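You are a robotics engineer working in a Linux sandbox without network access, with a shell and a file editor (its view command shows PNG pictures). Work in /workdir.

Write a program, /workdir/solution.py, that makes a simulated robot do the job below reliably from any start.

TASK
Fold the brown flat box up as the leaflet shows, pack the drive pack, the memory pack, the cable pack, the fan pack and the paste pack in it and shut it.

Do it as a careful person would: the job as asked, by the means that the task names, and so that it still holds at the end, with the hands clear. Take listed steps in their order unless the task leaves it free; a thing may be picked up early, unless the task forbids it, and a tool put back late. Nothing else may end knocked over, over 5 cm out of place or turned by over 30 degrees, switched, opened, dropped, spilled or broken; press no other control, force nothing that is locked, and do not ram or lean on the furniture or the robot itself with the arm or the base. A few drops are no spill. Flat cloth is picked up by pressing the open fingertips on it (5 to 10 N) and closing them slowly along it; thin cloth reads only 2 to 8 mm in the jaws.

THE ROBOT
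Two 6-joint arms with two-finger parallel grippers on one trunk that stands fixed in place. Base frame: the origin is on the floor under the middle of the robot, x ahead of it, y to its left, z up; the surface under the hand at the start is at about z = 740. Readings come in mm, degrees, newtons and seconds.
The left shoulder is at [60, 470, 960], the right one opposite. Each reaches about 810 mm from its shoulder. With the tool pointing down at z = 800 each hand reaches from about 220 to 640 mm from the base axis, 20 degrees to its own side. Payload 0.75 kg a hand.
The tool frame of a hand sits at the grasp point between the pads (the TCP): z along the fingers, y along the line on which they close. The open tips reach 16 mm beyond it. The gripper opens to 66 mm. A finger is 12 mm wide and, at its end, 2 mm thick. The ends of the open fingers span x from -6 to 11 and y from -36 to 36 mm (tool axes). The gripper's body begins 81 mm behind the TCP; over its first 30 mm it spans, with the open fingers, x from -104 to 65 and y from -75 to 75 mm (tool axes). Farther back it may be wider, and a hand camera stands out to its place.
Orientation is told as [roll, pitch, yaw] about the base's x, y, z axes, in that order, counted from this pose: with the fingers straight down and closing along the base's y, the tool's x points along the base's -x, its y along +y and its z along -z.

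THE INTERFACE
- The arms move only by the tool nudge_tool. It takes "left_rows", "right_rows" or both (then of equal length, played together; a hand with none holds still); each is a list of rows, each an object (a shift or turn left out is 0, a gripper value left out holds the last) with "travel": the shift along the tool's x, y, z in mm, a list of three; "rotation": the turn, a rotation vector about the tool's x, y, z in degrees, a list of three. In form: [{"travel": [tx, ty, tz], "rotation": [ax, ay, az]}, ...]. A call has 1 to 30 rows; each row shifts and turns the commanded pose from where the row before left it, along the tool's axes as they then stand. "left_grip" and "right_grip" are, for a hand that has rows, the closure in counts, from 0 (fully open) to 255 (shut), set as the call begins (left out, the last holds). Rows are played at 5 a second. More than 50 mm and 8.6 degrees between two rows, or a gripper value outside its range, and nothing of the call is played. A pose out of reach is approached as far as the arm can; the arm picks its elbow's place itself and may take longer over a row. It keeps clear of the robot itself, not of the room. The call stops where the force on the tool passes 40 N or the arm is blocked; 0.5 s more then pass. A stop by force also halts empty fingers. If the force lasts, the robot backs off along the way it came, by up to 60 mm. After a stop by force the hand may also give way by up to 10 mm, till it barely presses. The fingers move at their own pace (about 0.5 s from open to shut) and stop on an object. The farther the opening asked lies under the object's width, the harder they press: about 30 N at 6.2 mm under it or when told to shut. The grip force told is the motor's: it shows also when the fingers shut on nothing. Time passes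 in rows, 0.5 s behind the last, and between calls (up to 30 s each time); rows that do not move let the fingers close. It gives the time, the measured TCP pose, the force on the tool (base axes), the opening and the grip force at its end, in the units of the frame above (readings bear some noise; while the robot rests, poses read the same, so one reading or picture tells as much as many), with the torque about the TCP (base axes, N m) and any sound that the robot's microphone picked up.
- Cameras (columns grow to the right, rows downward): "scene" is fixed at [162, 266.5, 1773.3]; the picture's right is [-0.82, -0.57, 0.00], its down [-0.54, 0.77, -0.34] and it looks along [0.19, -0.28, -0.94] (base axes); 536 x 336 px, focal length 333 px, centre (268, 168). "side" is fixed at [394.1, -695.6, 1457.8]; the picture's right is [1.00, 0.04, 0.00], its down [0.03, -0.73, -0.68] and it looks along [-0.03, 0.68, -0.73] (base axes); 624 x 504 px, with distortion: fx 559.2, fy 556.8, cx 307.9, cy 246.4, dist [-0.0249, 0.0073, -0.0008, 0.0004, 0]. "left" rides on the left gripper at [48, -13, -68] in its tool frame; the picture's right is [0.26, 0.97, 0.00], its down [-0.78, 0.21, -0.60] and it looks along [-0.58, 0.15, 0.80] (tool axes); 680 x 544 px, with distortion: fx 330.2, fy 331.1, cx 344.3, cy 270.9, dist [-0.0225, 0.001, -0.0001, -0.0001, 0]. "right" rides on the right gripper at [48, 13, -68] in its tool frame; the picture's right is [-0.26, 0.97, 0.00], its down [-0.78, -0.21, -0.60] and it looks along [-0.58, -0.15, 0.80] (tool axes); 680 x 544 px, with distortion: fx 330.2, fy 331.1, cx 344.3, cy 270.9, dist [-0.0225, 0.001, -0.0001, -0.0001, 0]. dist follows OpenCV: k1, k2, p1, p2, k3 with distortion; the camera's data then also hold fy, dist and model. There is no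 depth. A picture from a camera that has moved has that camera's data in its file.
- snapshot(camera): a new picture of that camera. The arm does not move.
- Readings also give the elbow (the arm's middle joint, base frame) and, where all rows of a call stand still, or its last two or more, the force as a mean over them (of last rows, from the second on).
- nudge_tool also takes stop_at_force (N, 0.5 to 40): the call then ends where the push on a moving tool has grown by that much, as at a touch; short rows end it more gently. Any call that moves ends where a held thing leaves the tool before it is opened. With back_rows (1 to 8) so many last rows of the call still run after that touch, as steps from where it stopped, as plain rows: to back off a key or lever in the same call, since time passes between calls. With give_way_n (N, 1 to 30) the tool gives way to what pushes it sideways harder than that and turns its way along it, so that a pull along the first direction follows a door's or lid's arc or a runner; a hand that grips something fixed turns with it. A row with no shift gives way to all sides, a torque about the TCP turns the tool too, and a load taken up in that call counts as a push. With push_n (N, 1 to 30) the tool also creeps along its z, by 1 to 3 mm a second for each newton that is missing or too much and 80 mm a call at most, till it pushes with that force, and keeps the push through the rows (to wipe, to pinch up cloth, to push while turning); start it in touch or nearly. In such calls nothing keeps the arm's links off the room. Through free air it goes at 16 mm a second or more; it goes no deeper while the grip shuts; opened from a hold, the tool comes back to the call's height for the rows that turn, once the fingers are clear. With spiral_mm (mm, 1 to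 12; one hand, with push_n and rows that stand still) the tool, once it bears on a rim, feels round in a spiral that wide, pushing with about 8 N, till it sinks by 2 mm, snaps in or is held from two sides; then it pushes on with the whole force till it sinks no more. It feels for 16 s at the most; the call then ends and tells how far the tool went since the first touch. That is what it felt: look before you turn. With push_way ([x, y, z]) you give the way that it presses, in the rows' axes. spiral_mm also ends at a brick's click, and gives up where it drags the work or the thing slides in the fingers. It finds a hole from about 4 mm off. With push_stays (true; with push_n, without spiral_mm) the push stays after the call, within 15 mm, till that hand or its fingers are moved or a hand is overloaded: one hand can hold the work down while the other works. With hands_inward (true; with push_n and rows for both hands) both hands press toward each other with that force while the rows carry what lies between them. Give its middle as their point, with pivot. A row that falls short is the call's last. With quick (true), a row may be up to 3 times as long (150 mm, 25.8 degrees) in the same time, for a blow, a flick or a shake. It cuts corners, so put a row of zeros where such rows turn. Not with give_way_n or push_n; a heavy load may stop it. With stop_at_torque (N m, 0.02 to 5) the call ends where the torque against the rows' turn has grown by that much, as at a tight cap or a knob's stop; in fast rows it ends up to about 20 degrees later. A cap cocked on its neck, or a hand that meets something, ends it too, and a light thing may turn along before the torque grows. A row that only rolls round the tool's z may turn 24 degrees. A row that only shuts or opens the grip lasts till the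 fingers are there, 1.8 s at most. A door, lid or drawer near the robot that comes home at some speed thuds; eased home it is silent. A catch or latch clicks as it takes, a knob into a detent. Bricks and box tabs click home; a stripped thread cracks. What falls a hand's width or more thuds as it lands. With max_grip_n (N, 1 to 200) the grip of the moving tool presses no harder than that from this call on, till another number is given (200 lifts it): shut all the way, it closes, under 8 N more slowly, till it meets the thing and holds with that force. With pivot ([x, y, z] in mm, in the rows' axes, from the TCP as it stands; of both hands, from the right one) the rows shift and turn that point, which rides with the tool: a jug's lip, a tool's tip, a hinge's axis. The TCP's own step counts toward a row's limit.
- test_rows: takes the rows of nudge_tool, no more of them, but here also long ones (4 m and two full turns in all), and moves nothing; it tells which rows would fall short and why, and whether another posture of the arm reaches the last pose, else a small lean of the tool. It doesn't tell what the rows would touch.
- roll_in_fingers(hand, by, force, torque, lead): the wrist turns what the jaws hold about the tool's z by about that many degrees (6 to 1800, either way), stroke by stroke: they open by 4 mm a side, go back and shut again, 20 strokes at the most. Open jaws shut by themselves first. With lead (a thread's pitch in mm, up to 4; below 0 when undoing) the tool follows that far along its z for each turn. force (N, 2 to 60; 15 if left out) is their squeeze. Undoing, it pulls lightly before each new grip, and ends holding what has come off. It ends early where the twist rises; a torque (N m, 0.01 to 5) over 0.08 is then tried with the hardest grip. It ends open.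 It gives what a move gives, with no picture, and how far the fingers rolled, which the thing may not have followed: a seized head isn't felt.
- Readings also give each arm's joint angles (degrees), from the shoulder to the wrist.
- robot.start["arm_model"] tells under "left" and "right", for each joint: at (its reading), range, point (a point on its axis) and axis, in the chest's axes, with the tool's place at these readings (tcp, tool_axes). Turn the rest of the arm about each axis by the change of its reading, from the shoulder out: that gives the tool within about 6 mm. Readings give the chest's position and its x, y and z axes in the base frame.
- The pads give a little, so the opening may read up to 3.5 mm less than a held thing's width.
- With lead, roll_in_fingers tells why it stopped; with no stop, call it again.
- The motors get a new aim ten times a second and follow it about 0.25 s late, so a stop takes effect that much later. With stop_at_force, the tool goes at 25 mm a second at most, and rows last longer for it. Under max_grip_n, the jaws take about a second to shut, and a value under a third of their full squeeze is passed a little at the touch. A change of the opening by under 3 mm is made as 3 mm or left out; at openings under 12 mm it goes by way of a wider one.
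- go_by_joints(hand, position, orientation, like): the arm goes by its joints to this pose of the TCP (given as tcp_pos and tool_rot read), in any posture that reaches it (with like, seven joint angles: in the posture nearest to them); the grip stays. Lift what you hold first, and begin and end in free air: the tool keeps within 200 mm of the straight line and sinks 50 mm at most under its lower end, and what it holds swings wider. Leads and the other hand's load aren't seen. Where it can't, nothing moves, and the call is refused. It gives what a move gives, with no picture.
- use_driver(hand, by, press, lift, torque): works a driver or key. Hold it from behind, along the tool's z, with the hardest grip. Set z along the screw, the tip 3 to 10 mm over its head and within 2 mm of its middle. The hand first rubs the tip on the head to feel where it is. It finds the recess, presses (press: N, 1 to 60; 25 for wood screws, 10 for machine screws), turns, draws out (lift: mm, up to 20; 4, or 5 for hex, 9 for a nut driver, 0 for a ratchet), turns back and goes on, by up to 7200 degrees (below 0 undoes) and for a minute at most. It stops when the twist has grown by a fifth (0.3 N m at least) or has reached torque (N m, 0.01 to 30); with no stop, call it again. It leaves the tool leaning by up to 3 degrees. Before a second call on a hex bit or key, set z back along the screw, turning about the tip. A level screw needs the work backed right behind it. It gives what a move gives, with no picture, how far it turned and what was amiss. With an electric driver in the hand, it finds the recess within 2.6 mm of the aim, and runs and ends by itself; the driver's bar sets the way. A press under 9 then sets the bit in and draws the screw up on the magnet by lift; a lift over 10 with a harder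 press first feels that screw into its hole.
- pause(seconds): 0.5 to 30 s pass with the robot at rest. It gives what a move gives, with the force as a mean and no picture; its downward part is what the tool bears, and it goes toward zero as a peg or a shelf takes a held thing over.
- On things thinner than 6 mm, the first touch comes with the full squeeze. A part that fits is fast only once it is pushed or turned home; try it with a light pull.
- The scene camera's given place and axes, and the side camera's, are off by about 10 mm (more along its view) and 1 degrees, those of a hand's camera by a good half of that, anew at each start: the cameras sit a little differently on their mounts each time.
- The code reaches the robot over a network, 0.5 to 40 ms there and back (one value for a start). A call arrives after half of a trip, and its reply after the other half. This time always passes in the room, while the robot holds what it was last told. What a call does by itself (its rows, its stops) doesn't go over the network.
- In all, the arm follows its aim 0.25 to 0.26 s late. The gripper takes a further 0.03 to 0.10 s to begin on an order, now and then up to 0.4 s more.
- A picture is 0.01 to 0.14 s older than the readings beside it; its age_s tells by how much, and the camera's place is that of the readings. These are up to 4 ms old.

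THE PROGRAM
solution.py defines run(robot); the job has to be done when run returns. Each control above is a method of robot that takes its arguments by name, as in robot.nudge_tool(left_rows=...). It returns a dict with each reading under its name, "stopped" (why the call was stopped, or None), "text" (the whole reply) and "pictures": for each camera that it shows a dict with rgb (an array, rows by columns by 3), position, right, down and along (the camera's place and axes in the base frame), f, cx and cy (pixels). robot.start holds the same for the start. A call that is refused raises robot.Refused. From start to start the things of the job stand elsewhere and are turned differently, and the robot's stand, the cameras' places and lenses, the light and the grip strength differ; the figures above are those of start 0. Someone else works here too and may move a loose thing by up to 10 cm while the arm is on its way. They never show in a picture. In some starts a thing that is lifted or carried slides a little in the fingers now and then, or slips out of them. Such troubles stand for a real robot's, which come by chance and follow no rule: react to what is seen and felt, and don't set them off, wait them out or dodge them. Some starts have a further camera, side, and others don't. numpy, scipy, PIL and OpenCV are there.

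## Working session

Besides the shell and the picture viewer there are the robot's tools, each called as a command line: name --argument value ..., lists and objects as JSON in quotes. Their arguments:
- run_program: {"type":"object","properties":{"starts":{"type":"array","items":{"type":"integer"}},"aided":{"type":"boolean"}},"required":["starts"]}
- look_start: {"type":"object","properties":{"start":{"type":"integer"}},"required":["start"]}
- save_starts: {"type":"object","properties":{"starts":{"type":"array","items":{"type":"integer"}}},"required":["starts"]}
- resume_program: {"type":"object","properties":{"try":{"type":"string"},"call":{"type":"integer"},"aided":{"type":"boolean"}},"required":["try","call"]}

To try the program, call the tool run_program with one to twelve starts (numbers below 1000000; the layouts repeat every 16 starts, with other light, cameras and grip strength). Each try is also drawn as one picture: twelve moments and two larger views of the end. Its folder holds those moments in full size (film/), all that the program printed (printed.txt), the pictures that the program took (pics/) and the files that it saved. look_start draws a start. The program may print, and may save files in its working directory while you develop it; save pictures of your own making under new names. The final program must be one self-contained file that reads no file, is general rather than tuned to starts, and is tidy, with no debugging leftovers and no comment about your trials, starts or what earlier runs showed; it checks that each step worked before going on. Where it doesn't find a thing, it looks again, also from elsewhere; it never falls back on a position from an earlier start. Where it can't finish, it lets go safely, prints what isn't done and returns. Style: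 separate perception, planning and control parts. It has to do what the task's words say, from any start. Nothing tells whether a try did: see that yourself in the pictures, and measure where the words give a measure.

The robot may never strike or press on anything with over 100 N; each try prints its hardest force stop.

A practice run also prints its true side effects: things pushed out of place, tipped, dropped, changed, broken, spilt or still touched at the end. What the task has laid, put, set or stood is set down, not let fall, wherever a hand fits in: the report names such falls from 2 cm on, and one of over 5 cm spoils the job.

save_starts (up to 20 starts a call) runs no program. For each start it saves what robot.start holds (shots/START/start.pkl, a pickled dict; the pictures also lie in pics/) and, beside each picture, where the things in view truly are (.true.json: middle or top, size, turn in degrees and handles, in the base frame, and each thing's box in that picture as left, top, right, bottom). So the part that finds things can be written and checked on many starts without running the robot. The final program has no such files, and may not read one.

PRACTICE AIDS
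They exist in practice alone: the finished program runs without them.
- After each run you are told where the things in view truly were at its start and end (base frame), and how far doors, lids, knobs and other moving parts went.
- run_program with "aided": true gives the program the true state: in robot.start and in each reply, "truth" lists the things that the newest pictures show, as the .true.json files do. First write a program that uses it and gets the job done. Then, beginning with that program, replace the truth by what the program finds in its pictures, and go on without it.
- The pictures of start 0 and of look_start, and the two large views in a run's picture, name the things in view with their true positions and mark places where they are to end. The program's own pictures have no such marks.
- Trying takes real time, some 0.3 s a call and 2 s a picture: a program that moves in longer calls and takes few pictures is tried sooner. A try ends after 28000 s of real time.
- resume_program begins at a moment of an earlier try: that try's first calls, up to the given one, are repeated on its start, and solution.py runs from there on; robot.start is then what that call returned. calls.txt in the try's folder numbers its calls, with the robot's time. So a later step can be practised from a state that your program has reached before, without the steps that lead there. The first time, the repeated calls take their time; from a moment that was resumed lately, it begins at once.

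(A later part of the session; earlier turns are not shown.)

```bash
cd /workdir; cat src/f_fold.py
```

```text
    # ---- working with one hand while the other holds the box down

    def pinch(self, hand, thick=False):
        """Shut the fingers, and make sure that they have card between them."""
        width = self.arms.grip(hand, 0, rows=2)
        if not (5.5 < width < 11.5 if thick else 0.8 < width < 5.0):
            raise Failed(f"the {hand} hand's fingers closed to {width} mm")

    def take_hold(self, hold, press=HOLDING):
        """From above its place, press a hand on the box, or take a wall between its fingers and press that down."""
        arms, hand = self.arms, hold.hand
        spot = self.scene.frame @ inverse(hold.frame) @ hold.poses[0]
        arms[hand].contact = TIP
        if hold.wall is None:
            arms.move({hand: moved(spot, Z * 6)}, free=True)
            arms.settle(hand, within=2.0)
            arms.press(hand, spot, press)
        else:
            arms.move({hand: [moved(spot, Z * 50), spot]}, 15.0, free=True)
            arms.settle(hand, within=2.0)
            self.pinch(hand, hold.wall == "front")
            if press:
                arms.move({hand: spot}, 4.0, {hand: -Z * press})

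    def take_up(self, plan, press=HOLDING):
        """Bring both hands over their places, look, and take hold of the box."""
        scene, hold = self.scene, plan.hold
        log(plan.hand, 'room', plan.room, 'pen', plan.penalty, 'hold', hold.wall, hold.room, hold.penalty)  # DEV
        hold.frame = scene.frame
        self.arms.travel({plan.hand: plan.poses[0], hold.hand: hold.poses[1]},
                         openings={plan.hand: getattr(plan, "start_opening", plan.opening), hold.hand: hold.opening})
        pictures = self.look_at_box(*HANDS)
        NOTE(self, 'above', pictures)  # DEV
        self.take_hold(hold, press)
        pictures = self.look_at_box(plan.hand)
        NOTE(self, 'held', pictures)  # DEV

    def work(self, plan, steps, step=6.0, **options):
        """Lead the working hand through these (pose, force)."""
        poses, forces = zip(*steps)
        self.arms.move({plan.hand: list(poses)}, step, {plan.hand: forces}, **options)

    def lift_off(self, hand, opening=None):
        self.arms.move({hand: moved(self.arms[hand].goal, Z * 1)}, forces={hand: NO_FORCE})
        if opening is not None:
            self.arms.grip(hand, opening)
        self.arms.move({hand: moved(self.arms[hand].goal, Z * 72)})

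    def let_go(self, plan, last):
        """Lift the working hand to this pose, and the holding hand off the box."""
        self.work(plan, [(last, NO_FORCE)], 20.0)
        self.lift_off(plan.hold.hand, plan.hold.wall and PINCH)

    def carry_box(self, place):
        """Draw the box over the table to this place, by a standing wall."""
        scene, arms = self.scene, self.arms
        plan = required(plan_carry(scene, place))
        hand, plan.hold.frame = plan.hand, scene.frame
        log('carry', hand, plan.hold.wall, scene.place, '->', np.array(place), plan.room, plan.penalty)  # DEV
        arms.travel({hand: plan.hold.poses[1], other_hand(hand): parked(other_hand(hand))}, openings={hand: PINCH})
        self.look_at_box(hand)
        self.take_hold(plan.hold, 0)
        start = arms[hand].goal
        way = [move @ start for move in box_way(scene.place, place)]
        arms.move({hand: [moved(pose, Z * 4) for pose in way] + way[-1:]}, 12.0, free=True)
        arms.settle(hand, within=3.0)
        frame = arms[hand].pose @ inverse(start) @ scene.frame
        self.lift_off(hand, PINCH)
        scene.expect_place(place_of(frame))

    def slide_box(self, place):
        """Draw the box over the table toward this place, with the fingertips pressed on its floor."""
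        scene, arms = self.scene, self.arms
        plan = required(plan_slide(scene, place))
        hand = plan.hand
        log('slide', hand, scene.place, '->', np.array(place), plan.room)  # DEV
        arms.travel({hand: plan.poses[0], other_hand(hand): parked(other_hand(hand))}, openings={hand: WIDEST})
        arms[hand].contact = TIP
        arms.move({hand: moved(plan.poses[1], Z * 6)}, free=True)
        arms.press(hand, plan.poses[1], DRAWING)
        start = arms[hand].pose
        way = plan.poses[-2][:3, 3] - plan.poses[1][:3, 3]
        drag = 0.6 * DRAWING * way / max(np.linalg.norm(way), 25.0) - Z * DRAWING
        arms.move({hand: plan.poses[2:-1]}, 8.0, {hand: drag})
        end = arms[hand].pose
        arms[hand].goal = moved(arms[hand].goal, (end - arms[hand].goal)[:3, 3] * [1, 1, 0])
        self.lift_off(hand)
        frame = end @ inverse(start) @ scene.frame
        scene.expect_place(place_of(frame))

    # ---- folding

    def tip(self, plan, name):
        """Give the two flat sides their first bend."""
        scene, arms = self.scene, self.arms
        self.take_up(plan, PINNING)
        hand, scoop, length = plan.hand, plan.scoop, LENGTH[kind(name)]
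        pivot, reach = Space(scene).hinge(name) @ turn(Z, 180), plan.span + length
        arms[hand].contact = scoop.contact()
        arms.move({hand: scoop.at(pivot, reach + 8, 0, 8)}, free=True)
        arms.settle(hand, within=1.5)
        self.work(plan, [(scoop.at(pivot, reach + 7, 0), -Z * 4)], 4.0)
        self.work(plan, [(scoop.at(pivot, reach - 1, 0), hinge_force(pivot, 0, push) - Z * 4) for push in (2, EDGE_PUSH)], 2.0)
        N('pushed', plan, pivot)  # DEV
        for angles in ((8, 16, 24, 32, 39, 46), (39, 32, 24, 16)):
            self.work(plan, [(scoop.at(pivot, reach - 1, angle), hinge_force(pivot, angle, EDGE_PUSH, 1.5))
                             for angle in angles], 12.0)
            N('tipped', plan, pivot)  # DEV
        self.work(plan, [(scoop.at(pivot, reach + beyond, angle, above, 9), NO_FORCE)
                         for beyond, angle, above in ((-1, 15, 0), (14, 12, 0), (12, 0, 2))], 12.0)
        N('out', plan, pivot)  # DEV
        self.work(plan, [(scoop.at(pivot, reach, angle, 0, tilt) @ rigid(Z * depth), hinge_force(pivot, -tilt, push))
                         for angle, tilt, depth, push in REGRIP], 10.0)
        arms.wait(2.0)
        N('again', plan, pivot)  # DEV
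        self.pinch_fold(plan, scoop.at(pivot, reach - 25, TIPPED - 4, 0, 30, 0), pivot @ rigid(X * plan.span), length)
        scene.expect_angle(name, 23, 8)
        scene.expect_angle(twin(name), 48, 8)

    def pinch_fold(self, plan, pinch, hinge, length):
        """Shut the fingers on a raised panel, take the other hand away, and stand the panel upright on its crease."""
        arms, hand = self.arms, plan.hand
        arms[hand].contact = TIP
        self.work(plan, [(pinch, NO_FORCE)], 9.0, openings={hand: 0})
        N('pinched', plan, hinge)  # DEV
        self.pinch(hand)
        self.lift_off(plan.hold.hand, plan.hold.wall and PINCH)
        self.work(plan, [(plan.scoop.at(hinge, length - 25, 90, above, tilt, 0), -Z * press)
                         for above, tilt, press in ((14, 12, 0), (0, 0, 5))], 10.0)
        arms.wait(1.5)
        N('down', plan, hinge)  # DEV
        self.work(plan, [(plan.scoop.at(hinge, length - 22, 72, 0, 12, 0), NO_FORCE)], 8.0)
        arms.grip(hand, PINCH)
        arms.move({hand: moved(backed(arms[hand].goal, 35), Z * 40)})

    def fold_lid_panel(self, plan, name):
        """Tip the tray by its front wall, pinch a wing or the flap in the air, set it down and fold it over."""
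        scene, arms = self.scene, self.arms
        self.take_up(plan, 0)
        hand, holder, first = plan.hand, plan.hold.hand, TIPPING[kind(name)][1]
        space = Space(scene, angles={"back": 0, "lid": 0})
        grasp = inverse(space.frame) @ arms[holder].goal
        arms[hand].contact = TIP
        arms.move({holder: [tipped(space, name, share) @ grasp for share in (0.25, 0.5, 0.75, 1.0)]}, 15.0, free=True)
        pinch = pinching_panel(space, name, plan.scoop, first, 1.0)
        N('tipped', plan, space.hinge(name))  # DEV
        arms.move({hand: pinch}, 15.0, free=True)
        N('round', plan, space.hinge(name))  # DEV
        self.pinch(hand)
        shares = (0.75, 0.5, 0.25, 0.0)
        arms.move({holder: [tipped(space, name, share) @ grasp for share in shares],
                   hand: [pinching_panel(space, name, plan.scoop, 90 + share * (first - 90), share) for share in shares]}, 15.0)
        N('down', plan, space.hinge(name))  # DEV
        self.work(plan, [(pinching_panel(space, name, plan.scoop, PINCH_FOLD), -Z * 4)], 8.0)
        arms.wait(SETTING / 2)
        N('over', plan, space.hinge(name))  # DEV
        self.work(plan, [(pinching_panel(space, name, plan.scoop, 88), NO_FORCE)], 10.0)
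        arms.grip(hand, 34)
        self.let_go(plan, backed(arms[hand].goal, 60))
        scene.expect_angle(name, 58, 8)

    def sweep(self, plan, name):
        """Fold a panel over whose edge is off the table."""
        scene, arms = self.scene, self.arms
        self.take_up(plan)
        hinge, length = Space(scene).hinge(name), LENGTH[kind(name)]
        scoop, end = plan.scoop, OVERFOLD[kind(name)]
        arms[plan.hand].contact = scoop.contact()
        start = max(scene.angles[name] - 25, 0)
        arms.move({plan.hand: [scoop.at(hinge, length + 10, start, 40), scoop.at(hinge, length + 10, start, 4)]}, free=True)
        self.work(plan, [(scoop.at(hinge, length + 2, start), -Z * 2)]
                  + [(scoop.at(hinge, length - inset, angle), hinge_force(hinge, angle, push, 2 + angle / 32))
                     for inset, angle, push in ((6, 25, 3), (12, 55, 0), (12, 85, 0), (12, 112, 0), (12, 132, 0))
                     if angle > start])
        for newtons in (8, 13, 18, 23):
            self.work(plan, [(scoop.at(hinge, length - 12, end), hinge_force(hinge, end + 10, 0, newtons))] * 2)
            N('over %d' % newtons, plan, hinge)  # DEV
            x, _, z = apply(inverse(hinge) @ arms[plan.hand].pose, scoop.contact())
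            if math.degrees(math.atan2(z - 4.5 * abs(sin(scoop.lean)), x)) > end - 4:
                break
        arms.wait(SETTING)
        self.work(plan, [(scoop.at(hinge, length + beyond, angle), NO_FORCE)
                         for beyond, angle in ((-12, 132), (-12, 100), (-4, 50))], 10.0)
        self.let_go(plan, scoop.at(hinge, length - 4, 50, 50))
        scene.expect_angle(name, 0.65 * (end - 16), 6)
        for ear in family(name)[1:]:
            scene.expect_angle(ear, -18, 12)

    def fold_ear(self, plan, name):
        scene = self.scene
        self.take_up(plan, 8.0)
        space = Space(scene, angles={PANELS[name][0]: 88})
        hinge = hinge_frame(space.panels[PANELS[name][0]], name)
        self.arms[plan.hand].contact = TIP
        start = against_ear(space, name, plan.first, plan.axes, 8)
        self.arms.move({plan.hand: [moved(start, Z * 65), start]}, free=True)
        self.work(plan, [(against_ear(space, name, angle, plan.axes), hinge_force(hinge, angle, 0, angle / 90))
                         for angle in np.linspace(plan.first, OVERFOLD[kind(name)], 8)], 8.0)
        self.arms.wait(SETTING)
        N('ear', plan, hinge)  # DEV
        self.work(plan, [(against_ear(space, name, angle, plan.axes), NO_FORCE) for angle in (125, 100, 76)], 12.0)
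        self.let_go(plan, moved(against_ear(space, name, 76, plan.axes), Z * 65))
        scene.expect_angle(name, 90, 6)

    def fold_front(self, plan):
        """Raise the front panels, roll them over the ears and lock them."""
        scene, arms = self.scene, self.arms
        self.take_up(plan, 0)
        hand, holder, scoop = plan.hand, plan.hold.hand, plan.scoop
        held = arms[holder].pose
        if scene.angles["ridge"] + scene.angles["inner"] > 50:
            self.raise_curled_front(plan)
            roll = ROLL[2:]
        else:
            self.raise_flat_front(plan)
            roll = ROLL
        for radius, angle, tilt, opening, push in roll:
            arms[hand].contact = scoop.contact(opening)
            hinge = moved(hinge_frame(scene.frame, "front"), (arms[holder].pose - held)[:3, 3] * [1, 1, 0])
            self.work(plan, [(scoop.at(hinge @ RIDGE, radius, angle, 0, tilt, opening),
                              hinge_force(hinge, min(angle + 10, 180), 0, push))], 5.0, openings={hand: opening})
            N('roll', plan, hinge_frame(scene.frame, "front") @ RIDGE)  # DEV
        arms[hand].contact = TIP
        self.lock_front(plan, hinge)

    def raise_flat_front(self, plan):
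        """Lift the box, get the shut fingers under the front panels, and stand them up."""
        arms, hand, holder, scoop = self.arms, plan.hand, plan.hold.hand, plan.scoop
        hinge, down = hinge_frame(self.scene.frame, "front"), arms[holder].goal
        arms[hand].contact = scoop.contact(0)
        arms.move({holder: moved(down, Z * LIFT), hand: scoop.at(hinge, 135, 0, 8, 40, 0)}, 15.0, openings={hand: 0})
        N('lifted', plan, hinge)  # DEV
        arms.move({hand: scoop.at(hinge, 94, 0, 8, 40, 0)}, 10.0)
        N('under', plan, hinge)  # DEV
        arms.move({holder: down, hand: scoop.at(hinge, *FRONT_SWEEP[0], 0, 40, 0)}, 5.0,
                  {hand: hinge_force(hinge, 60, 0, 3)})
        arms.move({holder: down}, forces={holder: -Z * 15})
        N('down', plan, hinge)  # DEV
        self.work(plan, [(scoop.at(hinge, radius, angle, 0, 40, 0), hinge_force(hinge, angle, 0, 3))
                         for radius, angle in FRONT_SWEEP[1:]], 8.0)
        N('up', plan, hinge)  # DEV

    def raise_curled_front(self, plan):
        """Stand up a wall that was rolled before with the outer finger, while the inner one passes over it."""
        arms, hinge = self.arms, hinge_frame(self.scene.frame, "front")
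        arms.move({plan.hold.hand: arms[plan.hold.hand].goal}, forces={plan.hold.hand: -Z * 15})
        arms[plan.hand].contact = TIP
        self.work(plan, [(plan.scoop.at(hinge @ rigid(X * outward), 74, 90, 0, 40, WIDEST), hinge_force(hinge, 90, 0, push))
                         for outward, push in ((35, 0), (-10, 2), (-44, 6))], 10.0, openings={plan.hand: WIDEST})
        N('curled up', plan, hinge)  # DEV

    def lock_front(self, plan, hinge):
        """Squeeze the rolled wall together, rocking the hand to lift the tabs over the floor, and push them home."""
        scene, arms, hand = self.scene, self.arms, plan.hand

        def astride(inward, height, tilt=0.0):
            return plan.scoop.at(hinge @ rigid(X * -inward), height, 90, 0, tilt, 0)

        arms.heard = ""
        self.work(plan, [(astride(9, 10, -5), -Z * 6)], 4.0, openings={hand: 30})
        N('low', plan, hinge)  # DEV
        for tilt in (-10, -7, -7, -7):
            self.work(plan, [(astride(6, 14, tilt), NO_FORCE)], 4.0, openings={hand: min(arms.opening(hand) + 7, 30)})
            self.work(plan, [(astride(5, 14, tilt), NO_FORCE)] * 3, openings={hand: 0})
            N('shut', plan, hinge)  # DEV
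            self.work(plan, [(astride(4, 14, 2), NO_FORCE)] * 3, 5.0)
            N('rocked', plan, hinge)  # DEV
            if arms.opening(hand) < 10.2:
                break
        self.work(plan, [(astride(4, 14), -Z * 5)], max_grip_n=16)
        for newtons in (18, 26):
            arms.bear_down(hand, newtons)
            N('dragged', plan, hinge)  # DEV
        top = moved(arms[hand].pose, Z * (TABLE + 55 - apply(arms[hand].pose, TIP)[2]))
        self.work(plan, [(arms[hand].pose, NO_FORCE)], openings={hand: min(arms.opening(hand) + 22, WIDEST)})
        self.work(plan, [(moved(top, Z * 14), NO_FORCE)], 20.0, max_grip_n=200)
        N('over', plan, hinge)  # DEV
        arms.grip(hand, 0)
        self.work(plan, [(top, -Z * 12)] + [(top, -Z * 24)] * 4, 8.0)
        N('pressed', plan, hinge)  # DEV
        self.let_go(plan, moved(top, Z * 30))
        self.locked = arms.heard.count("click") >= 2
        for name, angle in LOCKED.items():
            scene.expect_angle(name, angle, 1.5)

    # ---- the lid

    def push_lid(self, plan, frame, way, newtons, step):
        poses = [on_lid(frame, plan.axes, *station) for station in way]
        self.work(plan, [(pose, newtons * inward) for pose, inward in poses], step)

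    def raise_lid(self, plan):
        """Tip the tray, get under the lid's end, and fold the back wall up with it."""
        scene, arms = self.scene, self.arms
        self.take_up(plan, 0)
        hand, holder = plan.hand, plan.hold.hand
        frame, down = scene.frame, arms[holder].goal
        arms[hand].contact = TIP
        arms.move({holder: tipped(Space(scene), "flap") @ inverse(frame) @ down, hand: under_lid(frame, plan.axes, 50)}, 12.0)
        T('tipped')  # DEV
        arms.move({hand: under_lid(frame, plan.axes, -24)}, 12.0)
        T('under')  # DEV
        arms.move({holder: down, hand: on_lid(frame, plan.axes, *RAISING[0])[0]}, 8.0)
        arms.move({holder: down}, forces={holder: -Z * 12})
        self.push_lid(plan, frame, RAISING[1:], 3, 15.0)
        arms.wait(SETTING / 2)
        T('raised')  # DEV
        self.push_lid(plan, frame, RAISING[-2:0:-1], 0, 15.0)
        self.let_go(plan, behind_lid(frame, plan.axes))
        scene.expect_angle("back", 42, 8)
        scene.expect_angle("lid", 4, 6)

    def shut_lid(self, plan):
        """Push the lid over till it stands ajar, the other hand holding the front wall as long as it can; then tuck."""
        scene, arms = self.scene, self.arms
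        self.take_up(plan, 12)
        hand, holder, frame = plan.hand, plan.hold.hand, scene.frame
        arms[hand].contact = TIP
        self.push_lid(plan, frame, CLOSING[:1], 0, 15.0)
        self.push_lid(plan, frame, CLOSING[1:], 3, 10.0)
        T('close'); S(hand); S(holder)  # DEV
        shift = apply(arms[holder].pose, TIP) - apply(arms[holder].goal, TIP)
        frame = moved(frame, frame[:3, 1] * np.dot(shift, frame[:3, 1]))
        pinch = moved(arms[holder].goal, shift)
        arms.move({holder: pinch}, forces={holder: NO_FORCE})
        arms.move({holder: from_under_lid(frame, pinch)}, 15.0, openings={holder: 20})
        T('left')  # DEV
        self.push_lid(plan, frame, [AJAR], 4, 8.0)
        T('ajar'); S(hand)  # DEV
        self.tuck_flap(plan, frame)
        for name, angle in SHUT.items():
            scene.expect_angle(name, angle, 3)

    def tuck_flap(self, plan, frame):
        """One hand straddles the lid's front corner and bends the flap in, while the other backs the box."""
        arms, hand, tuck = self.arms, plan.hand, plan.tuck
        tucker, stop = arms[tuck.hand], tuck.stop.poses[-1]
        backward = frame[:3, 1]

        def astride(lid, point, back=0.0, down=0.0):
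            return astride_lid(frame, tuck.scoop, lid, np.asarray(point, float)), backward * back - Z * down

        first = astride(66, on_flap(66, 45))[0]
        tucker.contact = tuck.scoop.contact(STRADDLE)
        arms.move({tuck.hand: [*joint_path(tuck.hand, tucker.goal, moved(first, Z * 45), 4), moved(first, Z * 8)]},
                  free=True, openings={tuck.hand: STRADDLE})
        arms.settle(tuck.hand, within=1.5)
        self.work(tuck, [astride(66, on_flap(66, 45), 0, 1)], 4.0)
        T('astride'); S(tuck.hand, tucker.contact)  # DEV
        behind = moved(stop, backward * 12)
        arms.move({hand: [backed(arms[hand].goal, 30), moved(behind, Z * 70), moved(behind, Z * 7)]},
                  forces={hand: NO_FORCE}, free=True)
        arms.move({hand: moved(stop, Z * 7)}, 6.0, free=True)
        arms.settle(hand, within=1.5)
        arms.press(hand, stop, 14)
        T('stop'); S(hand)  # DEV
        frame = moved(frame, backward * (np.dot(apply(arms[hand].pose, TIP) - apply(stop, TIP), backward) - 4))
        self.work(tuck, [astride(66, on_flap(66, flap), back, 2) for flap, back in ((70, 0), (85, 1.5))], 4.0)
        extra = 0.0
        for lid, flap in TUCKING:
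            pose, force = astride(lid, on_flap(lid, flap), 1.5, 3)
            self.work(tuck, [(moved(pose, backward * extra), force)], 4.0)
            short = np.dot(apply(pose, tucker.contact) - apply(tucker.pose, tucker.contact), backward)
            extra = np.clip(extra + 0.7 * short, -4, 14)
            T('tuck %.0f' % extra)  # DEV
        self.work(tuck, [astride(lid, (0, -WALL_V, 65), 0, down) for lid, down in ((83, 3), (91, 6), (91, 15), (91, 15))], 4.0)
        T('tucked')  # DEV
        self.lift_off(tuck.hand)
        arms.move({hand: moved(stop, Z * 1)}, forces={hand: NO_FORCE})
        arms.move({hand: [moved(behind, Z * 8), moved(behind, Z * 90)]})
```

```bash
cd /workdir; cat src/g_pack.py; cat dev/harness.py dev/y1.py dev/y3.py dev/go.sh dev/lg.sh
```

```text
    # ---- the packs

    def see_pack(self, hand, name, near, reach=45.0):
        """Where a hand's camera sees a pack that should lie about here, or None."""
        score, frame = locate_pack(self.scene, self.arms.picture(hand), name, near, reach)
        log('see', name, round(score, 2), place_of(frame), PT(name))  # DEV
        return frame if score > 0.45 else None

    def pick_up(self, name, targets):
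        """Go over a pack, look at it, and take it so that it can be set down in one of these frames."""
        scene, arms = self.scene, self.arms
        plan = required(plan_picking(scene, name, targets))
        hand = plan.hand
        for _ in range(3):
            arms.travel({hand: plan.poses[0], other_hand(hand): parked(other_hand(hand))}, openings={hand: WIDEST})
            believed = scene.loose.pop(name)
            found = self.see_pack(hand, name, believed)
            if found is None:
                raise Failed(f"the {name} pack isn't where it was")
            scene.loose[name] = found
            plan = required(plan_picking(scene, name, targets, [hand]))
            distance, angle = apart(plan.poses[0], arms[hand].goal)
            if distance < 30 and angle < 25:
                break
        log('pick', name, hand, 'lean', plan.lean, plan.worth)  # DEV
        arms[hand].contact = TIP
        arms.move({hand: [plan.poses[1], moved(plan.poses[2], Z * 18)]}, free=True, openings={hand: plan.opening})
        arms.settle(hand, within=1.5)
        arms.move({hand: plan.poses[2]}, 9.0, free=True)
        del scene.loose[name]
        width = arms.grip(hand, 0, PACK_GRIP, rows=6)
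        log('   gripped', width, arms.reply[hand + '_gripper_force'], PT(name, hand))  # DEV
        if abs(width - PACKS[name][0] + 1.5) > 4.5:
            raise Failed(f"the fingers closed to {width} mm at the {name} pack")
        scene.carried[hand] = name
        arms.move({hand: moved(plan.poses[2], Z * 75)}, 20.0, free=True)
        return plan

    def still_holding(self, hand):
        name = self.scene.carried[hand]
        log('   holding', self.arms.opening(hand), PT(name, hand))  # DEV
        if self.arms.opening(hand) < PACKS[name][0] - 8:
            del self.scene.carried[hand]
            raise Failed(f"the {name} pack slipped out of the fingers")

    def set_down(self, plan, name, targets):
        """Carry the held pack to one of the frames that targets() gives, and let go of it there."""
        scene, arms, hand = self.scene, self.arms, plan.hand

        def setting():
            self.still_holding(hand)
            bare = scene.supposing()
            bare.carried = {}
            return required(plan_setting(Space(bare), name, hand, plan.held, targets()))

        arms.travel({hand: setting().poses[0]})
        self.still_holding(hand)
        pictures = self.look_at_box(hand)
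        NOTE(self, 'over slot', pictures)  # DEV
        final = setting()
        arms.move({hand: moved(final.poses[1], Z * 26)}, 20.0, free=True)
        arms.settle(hand, within=1.2)
        arms.move({hand: final.poses[1]}, 7.0, free=True)
        self.still_holding(hand)
        del scene.carried[hand]
        arms.grip(hand, PACKS[name][0] + 6, rows=2)
        arms.move({hand: [moved(final.poses[1], Z * 30), final.poses[0] @ rigid(X * 15)]}, 15.0, free=True)
        arms.grip(hand, WIDEST)
        found = self.see_pack(hand, name, final.frame, 25.0)
        return final.frame if found is None else found

    def move_aside(self, name, places):
        """Put a pack on a bare spot, out of the way of the box at these places."""
        for spot in free_spots(self.scene, name, places)[:12]:
            plan = plan_picking(self.scene, name, [spot])
            if plan is not None and plan.worth > 10:
                self.scene.loose[name] = self.set_down(self.pick_up(name, [spot]), name, lambda: [spot])
                return
        raise Failed(f"there is no spot to put the {name} pack")

    def pack(self, names):
        """Find the first of these packs and lay it in its slot; or move the box or the pack so that a hand can."""
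        scene, name = self.scene, names[0]
        while name not in scene.loose:
            self.attempt(f"finding the {name} pack", 6)
            self.find_packs([name], self.look_around(self.tries[f"finding the {name} pack"]))
        plan, moves = plan_packing(scene, name, scene.loose[name]), self.tries["moving for " + name]
        if plan is None or plan.worth < 14 - 6 * moves:
            self.attempt("moving for " + name, 5)
            place = packing_place(scene, names) if moves % 2 == 0 else None
            log('>> move for', name, place, plan and plan.worth)  # DEV
            if place is None:
                self.move_aside(name, [scene.place])
            else:
                self.move_box(place)
                self.survey()
            return
        self.attempt(f"packing the {name} pack", 6)
        plan = self.pick_up(name, [slot(scene.frame, name)])
        scene.packed[name] = inverse(scene.frame) @ self.set_down(plan, name, lambda: [slot(scene.frame, name)])
        log('packed', name, place_of(scene.packed[name]), PT(name))  # DEV

    # ---- the course of the job

    def attempt(self, title, most):
        self.tries[title] += 1
        if self.tries[title] > most:
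            raise GivenUp(title)

    def withdraw(self):
        """Let go of whatever the hands hold, wherever they were stopped, and get them up into free air."""
        scene, arms = self.scene, self.arms
        for hand in HANDS:
            arms[hand].rest_here()
        for hand in list(scene.carried):
            self.put_back(hand)
        for _ in range(3):
            try:
                arms.move({hand: arms[hand].pose for hand in HANDS}, free=True, max_grip_n=200,
                          openings={hand: min(max(arms.opening(hand) + 8, 26), WIDEST) for hand in HANDS})
                for hand in HANDS:
                    arms[hand].rest_here()
                    arms.move({hand: way_out(hand, arms[hand].pose)}, 15.0, free=True)
                for hand in HANDS:
                    arms.swing(hand, arms[hand].goal)
                return
            except (Failed, arms.robot.Refused) as trouble:
                log('withdraw:', trouble)  # DEV
                for hand in HANDS:
                    arms[hand].rest_here()

    def put_back(self, hand):
        """Lower a held pack straight down till it rests on something."""
        arms = self.arms
        pose = arms[hand].pose
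        drop = apply(pose, TIP)[2] - TABLE - 5
        del self.scene.carried[hand]
        with contextlib.suppress(Failed):
            arms.move({hand: moved(pose, Z * -drop)}, 8.0, stop_at_force=12)

    def move_box(self, place):
        """Clear the way, and draw the box to this place."""
        scene = self.scene
        places = [place, mirrored(scene, HOME)]
        for name in list(scene.loose):
            if clearance(footprints(scene, places), name, scene.loose[name]) < 30:
                self.move_aside(name, places)
        if distance_between(place, scene.place) > 12:
            if max(scene.angles[name] for name in SIDES) > 64:
                self.carry_box(place)
            else:
                self.slide_box(place)

    def take_step(self, step):
        """Do a step where the box lies, or first move the box to where the hands have room for it."""
        scene, tries = self.scene, self.tries
        place = scene.place
        shunned = [place] if tries[step.title] == 2 and not tries["moving for " + step.title] else []
        supposed = scene.supposing()
        supposed.loose = {}
        plan = step.planner(supposed)
        patience = tries["moving for " + step.title]
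        if plan is None or plan.worth < step.enough - 5 * patience or shunned:
            self.attempt("moving for " + step.title, 6)
            place = required(choose_place(scene, *step.wishes, shunned))
            log('>> move for', step.title, scene.place, '->', place, plan and plan.worth)  # DEV
            self.move_box(place)
            return
        if any(clearance(footprints(scene, []), name, frame) < 22 for name, frame in scene.loose.items()):
            self.attempt("clearing for " + step.title, 4)
            self.move_box(place)
            return
        self.attempt(step.title, 5)
        log('>>', step.title, 'worth', plan.worth)  # DEV
        self.doubtful = step.doubtful
        getattr(self, step.action)(step.planner(scene) or plan, *step.arguments)

    def work_through(self):
        scene = self.scene
        while True:
            CK('%02d' % sum(self.tries.values()))  # DEV
            step = next_fold(scene, self.locked)
            waiting = [name for name in PACKS if name not in scene.packed]
            if step is None and not waiting and is_shut(scene):
                return
            self.doubtful = ()
            try:
                if step is None and waiting:
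                    self.pack(waiting)
                    if len(scene.packed) < len(PACKS):
                        continue
                else:
                    self.take_step(step or shutting_step(scene))
            except (Failed, self.arms.robot.Refused) as trouble:
                log('FAILED:', trouble); T('failed')  # DEV
                self.withdraw()
            self.survey(self.doubtful)

import pickle,base64,builtins,copy,traceback
np.set_printoptions(precision=1,suppress=True,linewidth=200)
_LOG=open('log.txt','w')
def log(*a): builtins.print(*[round(float(x),1) if isinstance(x,(float,np.floating)) else x for x in a],file=_LOG,flush=True)
_SH={'brown flat box ':'','left ':'-','right ':'+','front ':'f','back ':'b','lid wing':'wing','lid flap':'flap',' ':''}
def _short(n):
    for a,c in _SH.items(): n=n.replace(a,c)
    return n
class Spy:
    def __init__(s,r,n=0): s.r=r; s.start=r.start; s.Refused=r.Refused; s.n=n; s.truth=r.start.get('truth'); s.clock=0; s.pics=0; s.seen=[]; s.raw=[]
    def __getattr__(s,k):
        def f(**kw):
            o=getattr(s.r,k)(**kw); s.n+=1; s.truth=o.get('truth',s.truth); s.clock=o.get('clock',s.clock)
            if k!='snapshot':
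                ex=[l[:230] for l in o['text'].split('\n') if not l.startswith(('clock','left_','right_','chest','left joints','right joints','stops so far'))]
                if ex: log('  !!',s.n,ex)
            else:
                s.pics+=1; c=kw['camera']; d=dict(o['pictures'][c]); d['rgb']=cv2.imencode('.png',np.asarray(d['rgb'],np.uint8))[1]; s.seen=s.seen[-5:]+[o.get('truth')]; s.raw=s.raw[-5:]+[(c,d)]
            return o
        return f
SPY=None;JOB=None
def T(tag='',only=None):
    if not SPY.truth: log(f'[{SPY.n}]',tag); return {}
    D={t['name']:t for t in SPY.truth}; x=D.get('brown flat box')
    log(f'[{SPY.n}]',tag,(*map(round,x['centre']),round(x['yaw']),x['tilt']) if x else None,' '.join(f"{_short(n)}={t['now']:.0f}" for n,t in sorted(D.items()) if 'now' in t and abs(t['now'])>.5))
    return D
def S(h,at=TIP):
    a=JOB.arms[h]; F=JOB.scene.frame; r=JOB.arms.reply
    log('     ',h[0],'tip',apply(inverse(F)@a.pose,at),'err',F[:3,:3].T@(apply(a.pose,at)-apply(a.goal,at)),'rot',F[:3,:3].T@rotation_vector(a.pose[:3,:3]@a.goal[:3,:3].T),'F',np.round(F[:3,:3].T@r[h+'_force']).astype(int),'w',r[h+'_grip_width'],r[h+'_gripper_force'])
def TF():
    x={t['name']:t for t in SPY.truth or []}.get('brown flat box'); return JOB.scene.frame if x is None else box_frame(*x['centre'][:2],x['yaw'])
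def N(tag,plan,hinge):
    h=plan.hand; A=JOB.arms; H=TF()@inverse(JOB.scene.frame)@hinge; t=apply(inverse(H)@A[h].pose,A[h].contact); f=H[:3,:3].T@A.reply[h+'_force']
    T('%s tip(r%.0f,%.0f° y%.0f) F%.0f,%.0f w%.0f/%.0f |'%(tag,np.hypot(t[0],t[2]),math.degrees(math.atan2(t[2],t[0])),t[1],f[0],f[2],A.opening(h),A.reply[h+'_gripper_force']))
def B(tag=''):
    s=JOB.scene; log('      est',tag,s.place,' '.join(f'{n}={a:.0f}' for n,a in s.angles.items() if abs(a)>1))
def CK(name):
    JOB.arms.robot=None; pickle.dump((SPY.n,_state(JOB)),open(f'ck_{name}.pkl','wb')); JOB.arms.robot=SPY; log('CK',name,SPY.n)
def _state(j):
    return dict(job={k:v for k,v in vars(j).items() if k not in('scene','arms','first_picture')},scene=vars(j.scene),arms={k:v for k,v in vars(j.arms).items() if k not in('scene','robot','arm')},arm={h:{k:v for k,v in vars(j.arms[h]).items() if k!='scene'} for h in HANDS})
def begin(robot):
    global SPY,JOB
    if RESUME is None:
        SPY=Spy(robot); JOB=Job(SPY); return JOB
    n,st=pickle.loads(base64.b64decode(RESUME)); SPY=Spy(robot,n); j=JOB=Job.__new__(Job); vars(j).update(st['job'])
    j.scene=Scene.__new__(Scene); vars(j.scene).update(st['scene']); j.arms=Arms.__new__(Arms); vars(j.arms).update(st['arms'],scene=j.scene,robot=SPY,arm={})
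    for h in HANDS: a=j.arms.arm[h]=Arm(h,j.scene); vars(a).update(st['arm'][h])
    return j
def run(robot):
    j=begin(robot)
    try: main(j)
    except Exception: log(traceback.format_exc()[-900:])
def verbose(j):
    mv=j.arms.move
    def m(paths,*a,**k):
        r=mv(paths,*a,**k); A=j.arms; F=TF(); R=F[:3,:3].T; o=[]
        if k.get('free'): return r
        for h in paths:
            a=A[h]; p=apply(a.pose,a.contact)
            o.append('%s tip%s err%s want%s F%s'%(h[0],*[str(np.round(x).astype(int).tolist()).replace(' ','') for x in(apply(inverse(F),p),R@(p-apply(a.goal,a.contact)),R@a.force,-R@A.reply[h+'_force'])]))
        T(' '.join(o)); return r
    j.arms.move=m
_TN={'left side':'side-','right side':'side+','left front ear':'front ear-','right front ear':'front ear+','left back ear':'back ear-','right back ear':'back ear+','front wall':'front','wall top':'ridge','inner wall':'inner','back wall':'back','lid':'lid','lid flap':'flap','left lid wing':'wing-','right lid wing':'wing+'}
def true_angles():
    return {_TN[t['name'][15:]]:t['now'] for t in SPY.truth or [] if 'now' in t and t['name'][15:] in _TN}
def sync():
    for n,a in true_angles().items(): JOB.scene.expect_angle(n,a,2)
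def todo(j,planner,do,*a):
    p=planner(j.scene,*a)
    if p is None: log('noplan',planner.__name__,a); return
    log('>>',planner.__name__,*a); do(p,*a); j.look_at_box(p.hand,'scene'); B('after'); T('done'); sync()
TRUE={}
def _merge():
    for t in SPY.truth or []: TRUE[t['name']]=t
def PT(name,hand=None):
    t={x['name']:x for x in SPY.truth or []}.get(name+' pack')
    if t is None: return ''
    if hand: return 'inhand %s tilt %s'%(np.round(apply(inverse(JOB.arms[hand].pose),t['centre'])),t['tilt'])
    return 'true %s %s tilt %s'%(t['centre'],t['yaw'],t['tilt'])
def _true_state(seen):
    D={}
    for tr in seen:
        for t in tr or []: D[t['name']]=t
    b=D.get('brown flat box'); A={_TN[n[15:]]:t['now'] for n,t in D.items() if 'now' in t and n[15:] in _TN}
    return (None if b is None else np.array([*b['centre'][:2],b['yaw']])),A,D
def _dump(j,tag,pictures,doubtful,scene):
    pl,A,D=_true_state(SPY.seen[-len(pictures):])
    pickle.dump(dict(tag=tag,scene=vars(scene),doubtful=doubtful,place=pl,angles=A,things=D,locked=j.locked,pics=SPY.raw[-len(pictures):]),open('d_%04d_%s.pkl'%(SPY.n,tag.split()[0]),'wb'))
    return pl,A
def NOTE(j,tag,pictures):
    pl,A=_dump(j,tag,pictures,(),j.scene); e='' if pl is None else np.r_[j.scene.place[:2]-pl[:2],wrap(j.scene.place[2]-pl[2])]
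    log(f'[{SPY.n}]   {tag} est-true',e)
def SURVEY(j,pictures,doubtful):
    sc=j.scene; pl,A=_dump(j,'survey',pictures,doubtful,sc); was=sc.place
    if pl is None: return
    for n,a in A.items(): sc.expect_angle(n,a,1.5)
    sc.expect_place(pl)
    g=[sc.fit(p) for p in pictures]
    log(f'[{SPY.n}] t={SPY.clock:.0f} SURVEY true',pl,'was',np.r_[was[:2]-pl[:2],wrap(was[2]-pl[2])],'fit',np.r_[sc.place[:2]-pl[:2],wrap(sc.place[2]-pl[2])],' '.join(f'{n}={a:.0f}' for n,a in A.items() if abs(a)>1),'| unseen',[n for n in doubtful if n not in A])
def main(j):
    if RESUME is None: j.calibrate(); B('cal'); T('cal'); log('leaflet',place_of(j.scene.leaflet),'bare',len(j.scene.bare))
    try: j.work_through(); log('DONE',SPY.clock,SPY.n,SPY.pics)
    except GivenUp as e: log('GIVEN UP',e)
_at=Job.attempt
Job.attempt=lambda s,title,most: _at(s,title,1 if title.startswith('shutting') else min(most,2))
def main(j):
    try: j.work_through(); log('DONE',SPY.clock,SPY.n,SPY.pics)
    except GivenUp as e: log('GIVEN UP',e)
#!/bin/bash
# go.sh start xN.py [run ck]: build, dry-run; a failed dry run leaves a solution.py that stops at once
cd /workdir/dev; s=$1; shift; python3 mk.py "$@" || { echo "(" > ../solution.py; exit; }
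o=$(python3 dry.py $((s%16)) 2>&1); if echo "$o" | grep -q -E 'Error|Traceback|File "'; then echo "$o" | tail -12 | cut -c1-200; echo "(" > ../solution.py; else echo "$o" | grep -E 'DRY|noplan|FAIL' | sort | uniq -c | head -5; echo built; fi
#!/bin/bash
# lg.sh [n] [pattern]: the log of the newest n runs, shortened
for d in $(ls -dt /workdir/runs/*/ | head -${1:-1} | sort); do echo "== $(basename $d)"; grep -E "${2:-.}" $d/log.txt | grep -v -E "${3:-est-true|^CK|holding}" | sed -E "s/; the commanded pose is now the measured one//; s/\(the readings are from after the stop\)//; s/, 74[123], /,/; s/ (bwall|lid|[-+]wing|back)=-?[12]( |$)/ /g; s/  +/ /g" | cut -c1-${W:-170}; done
```

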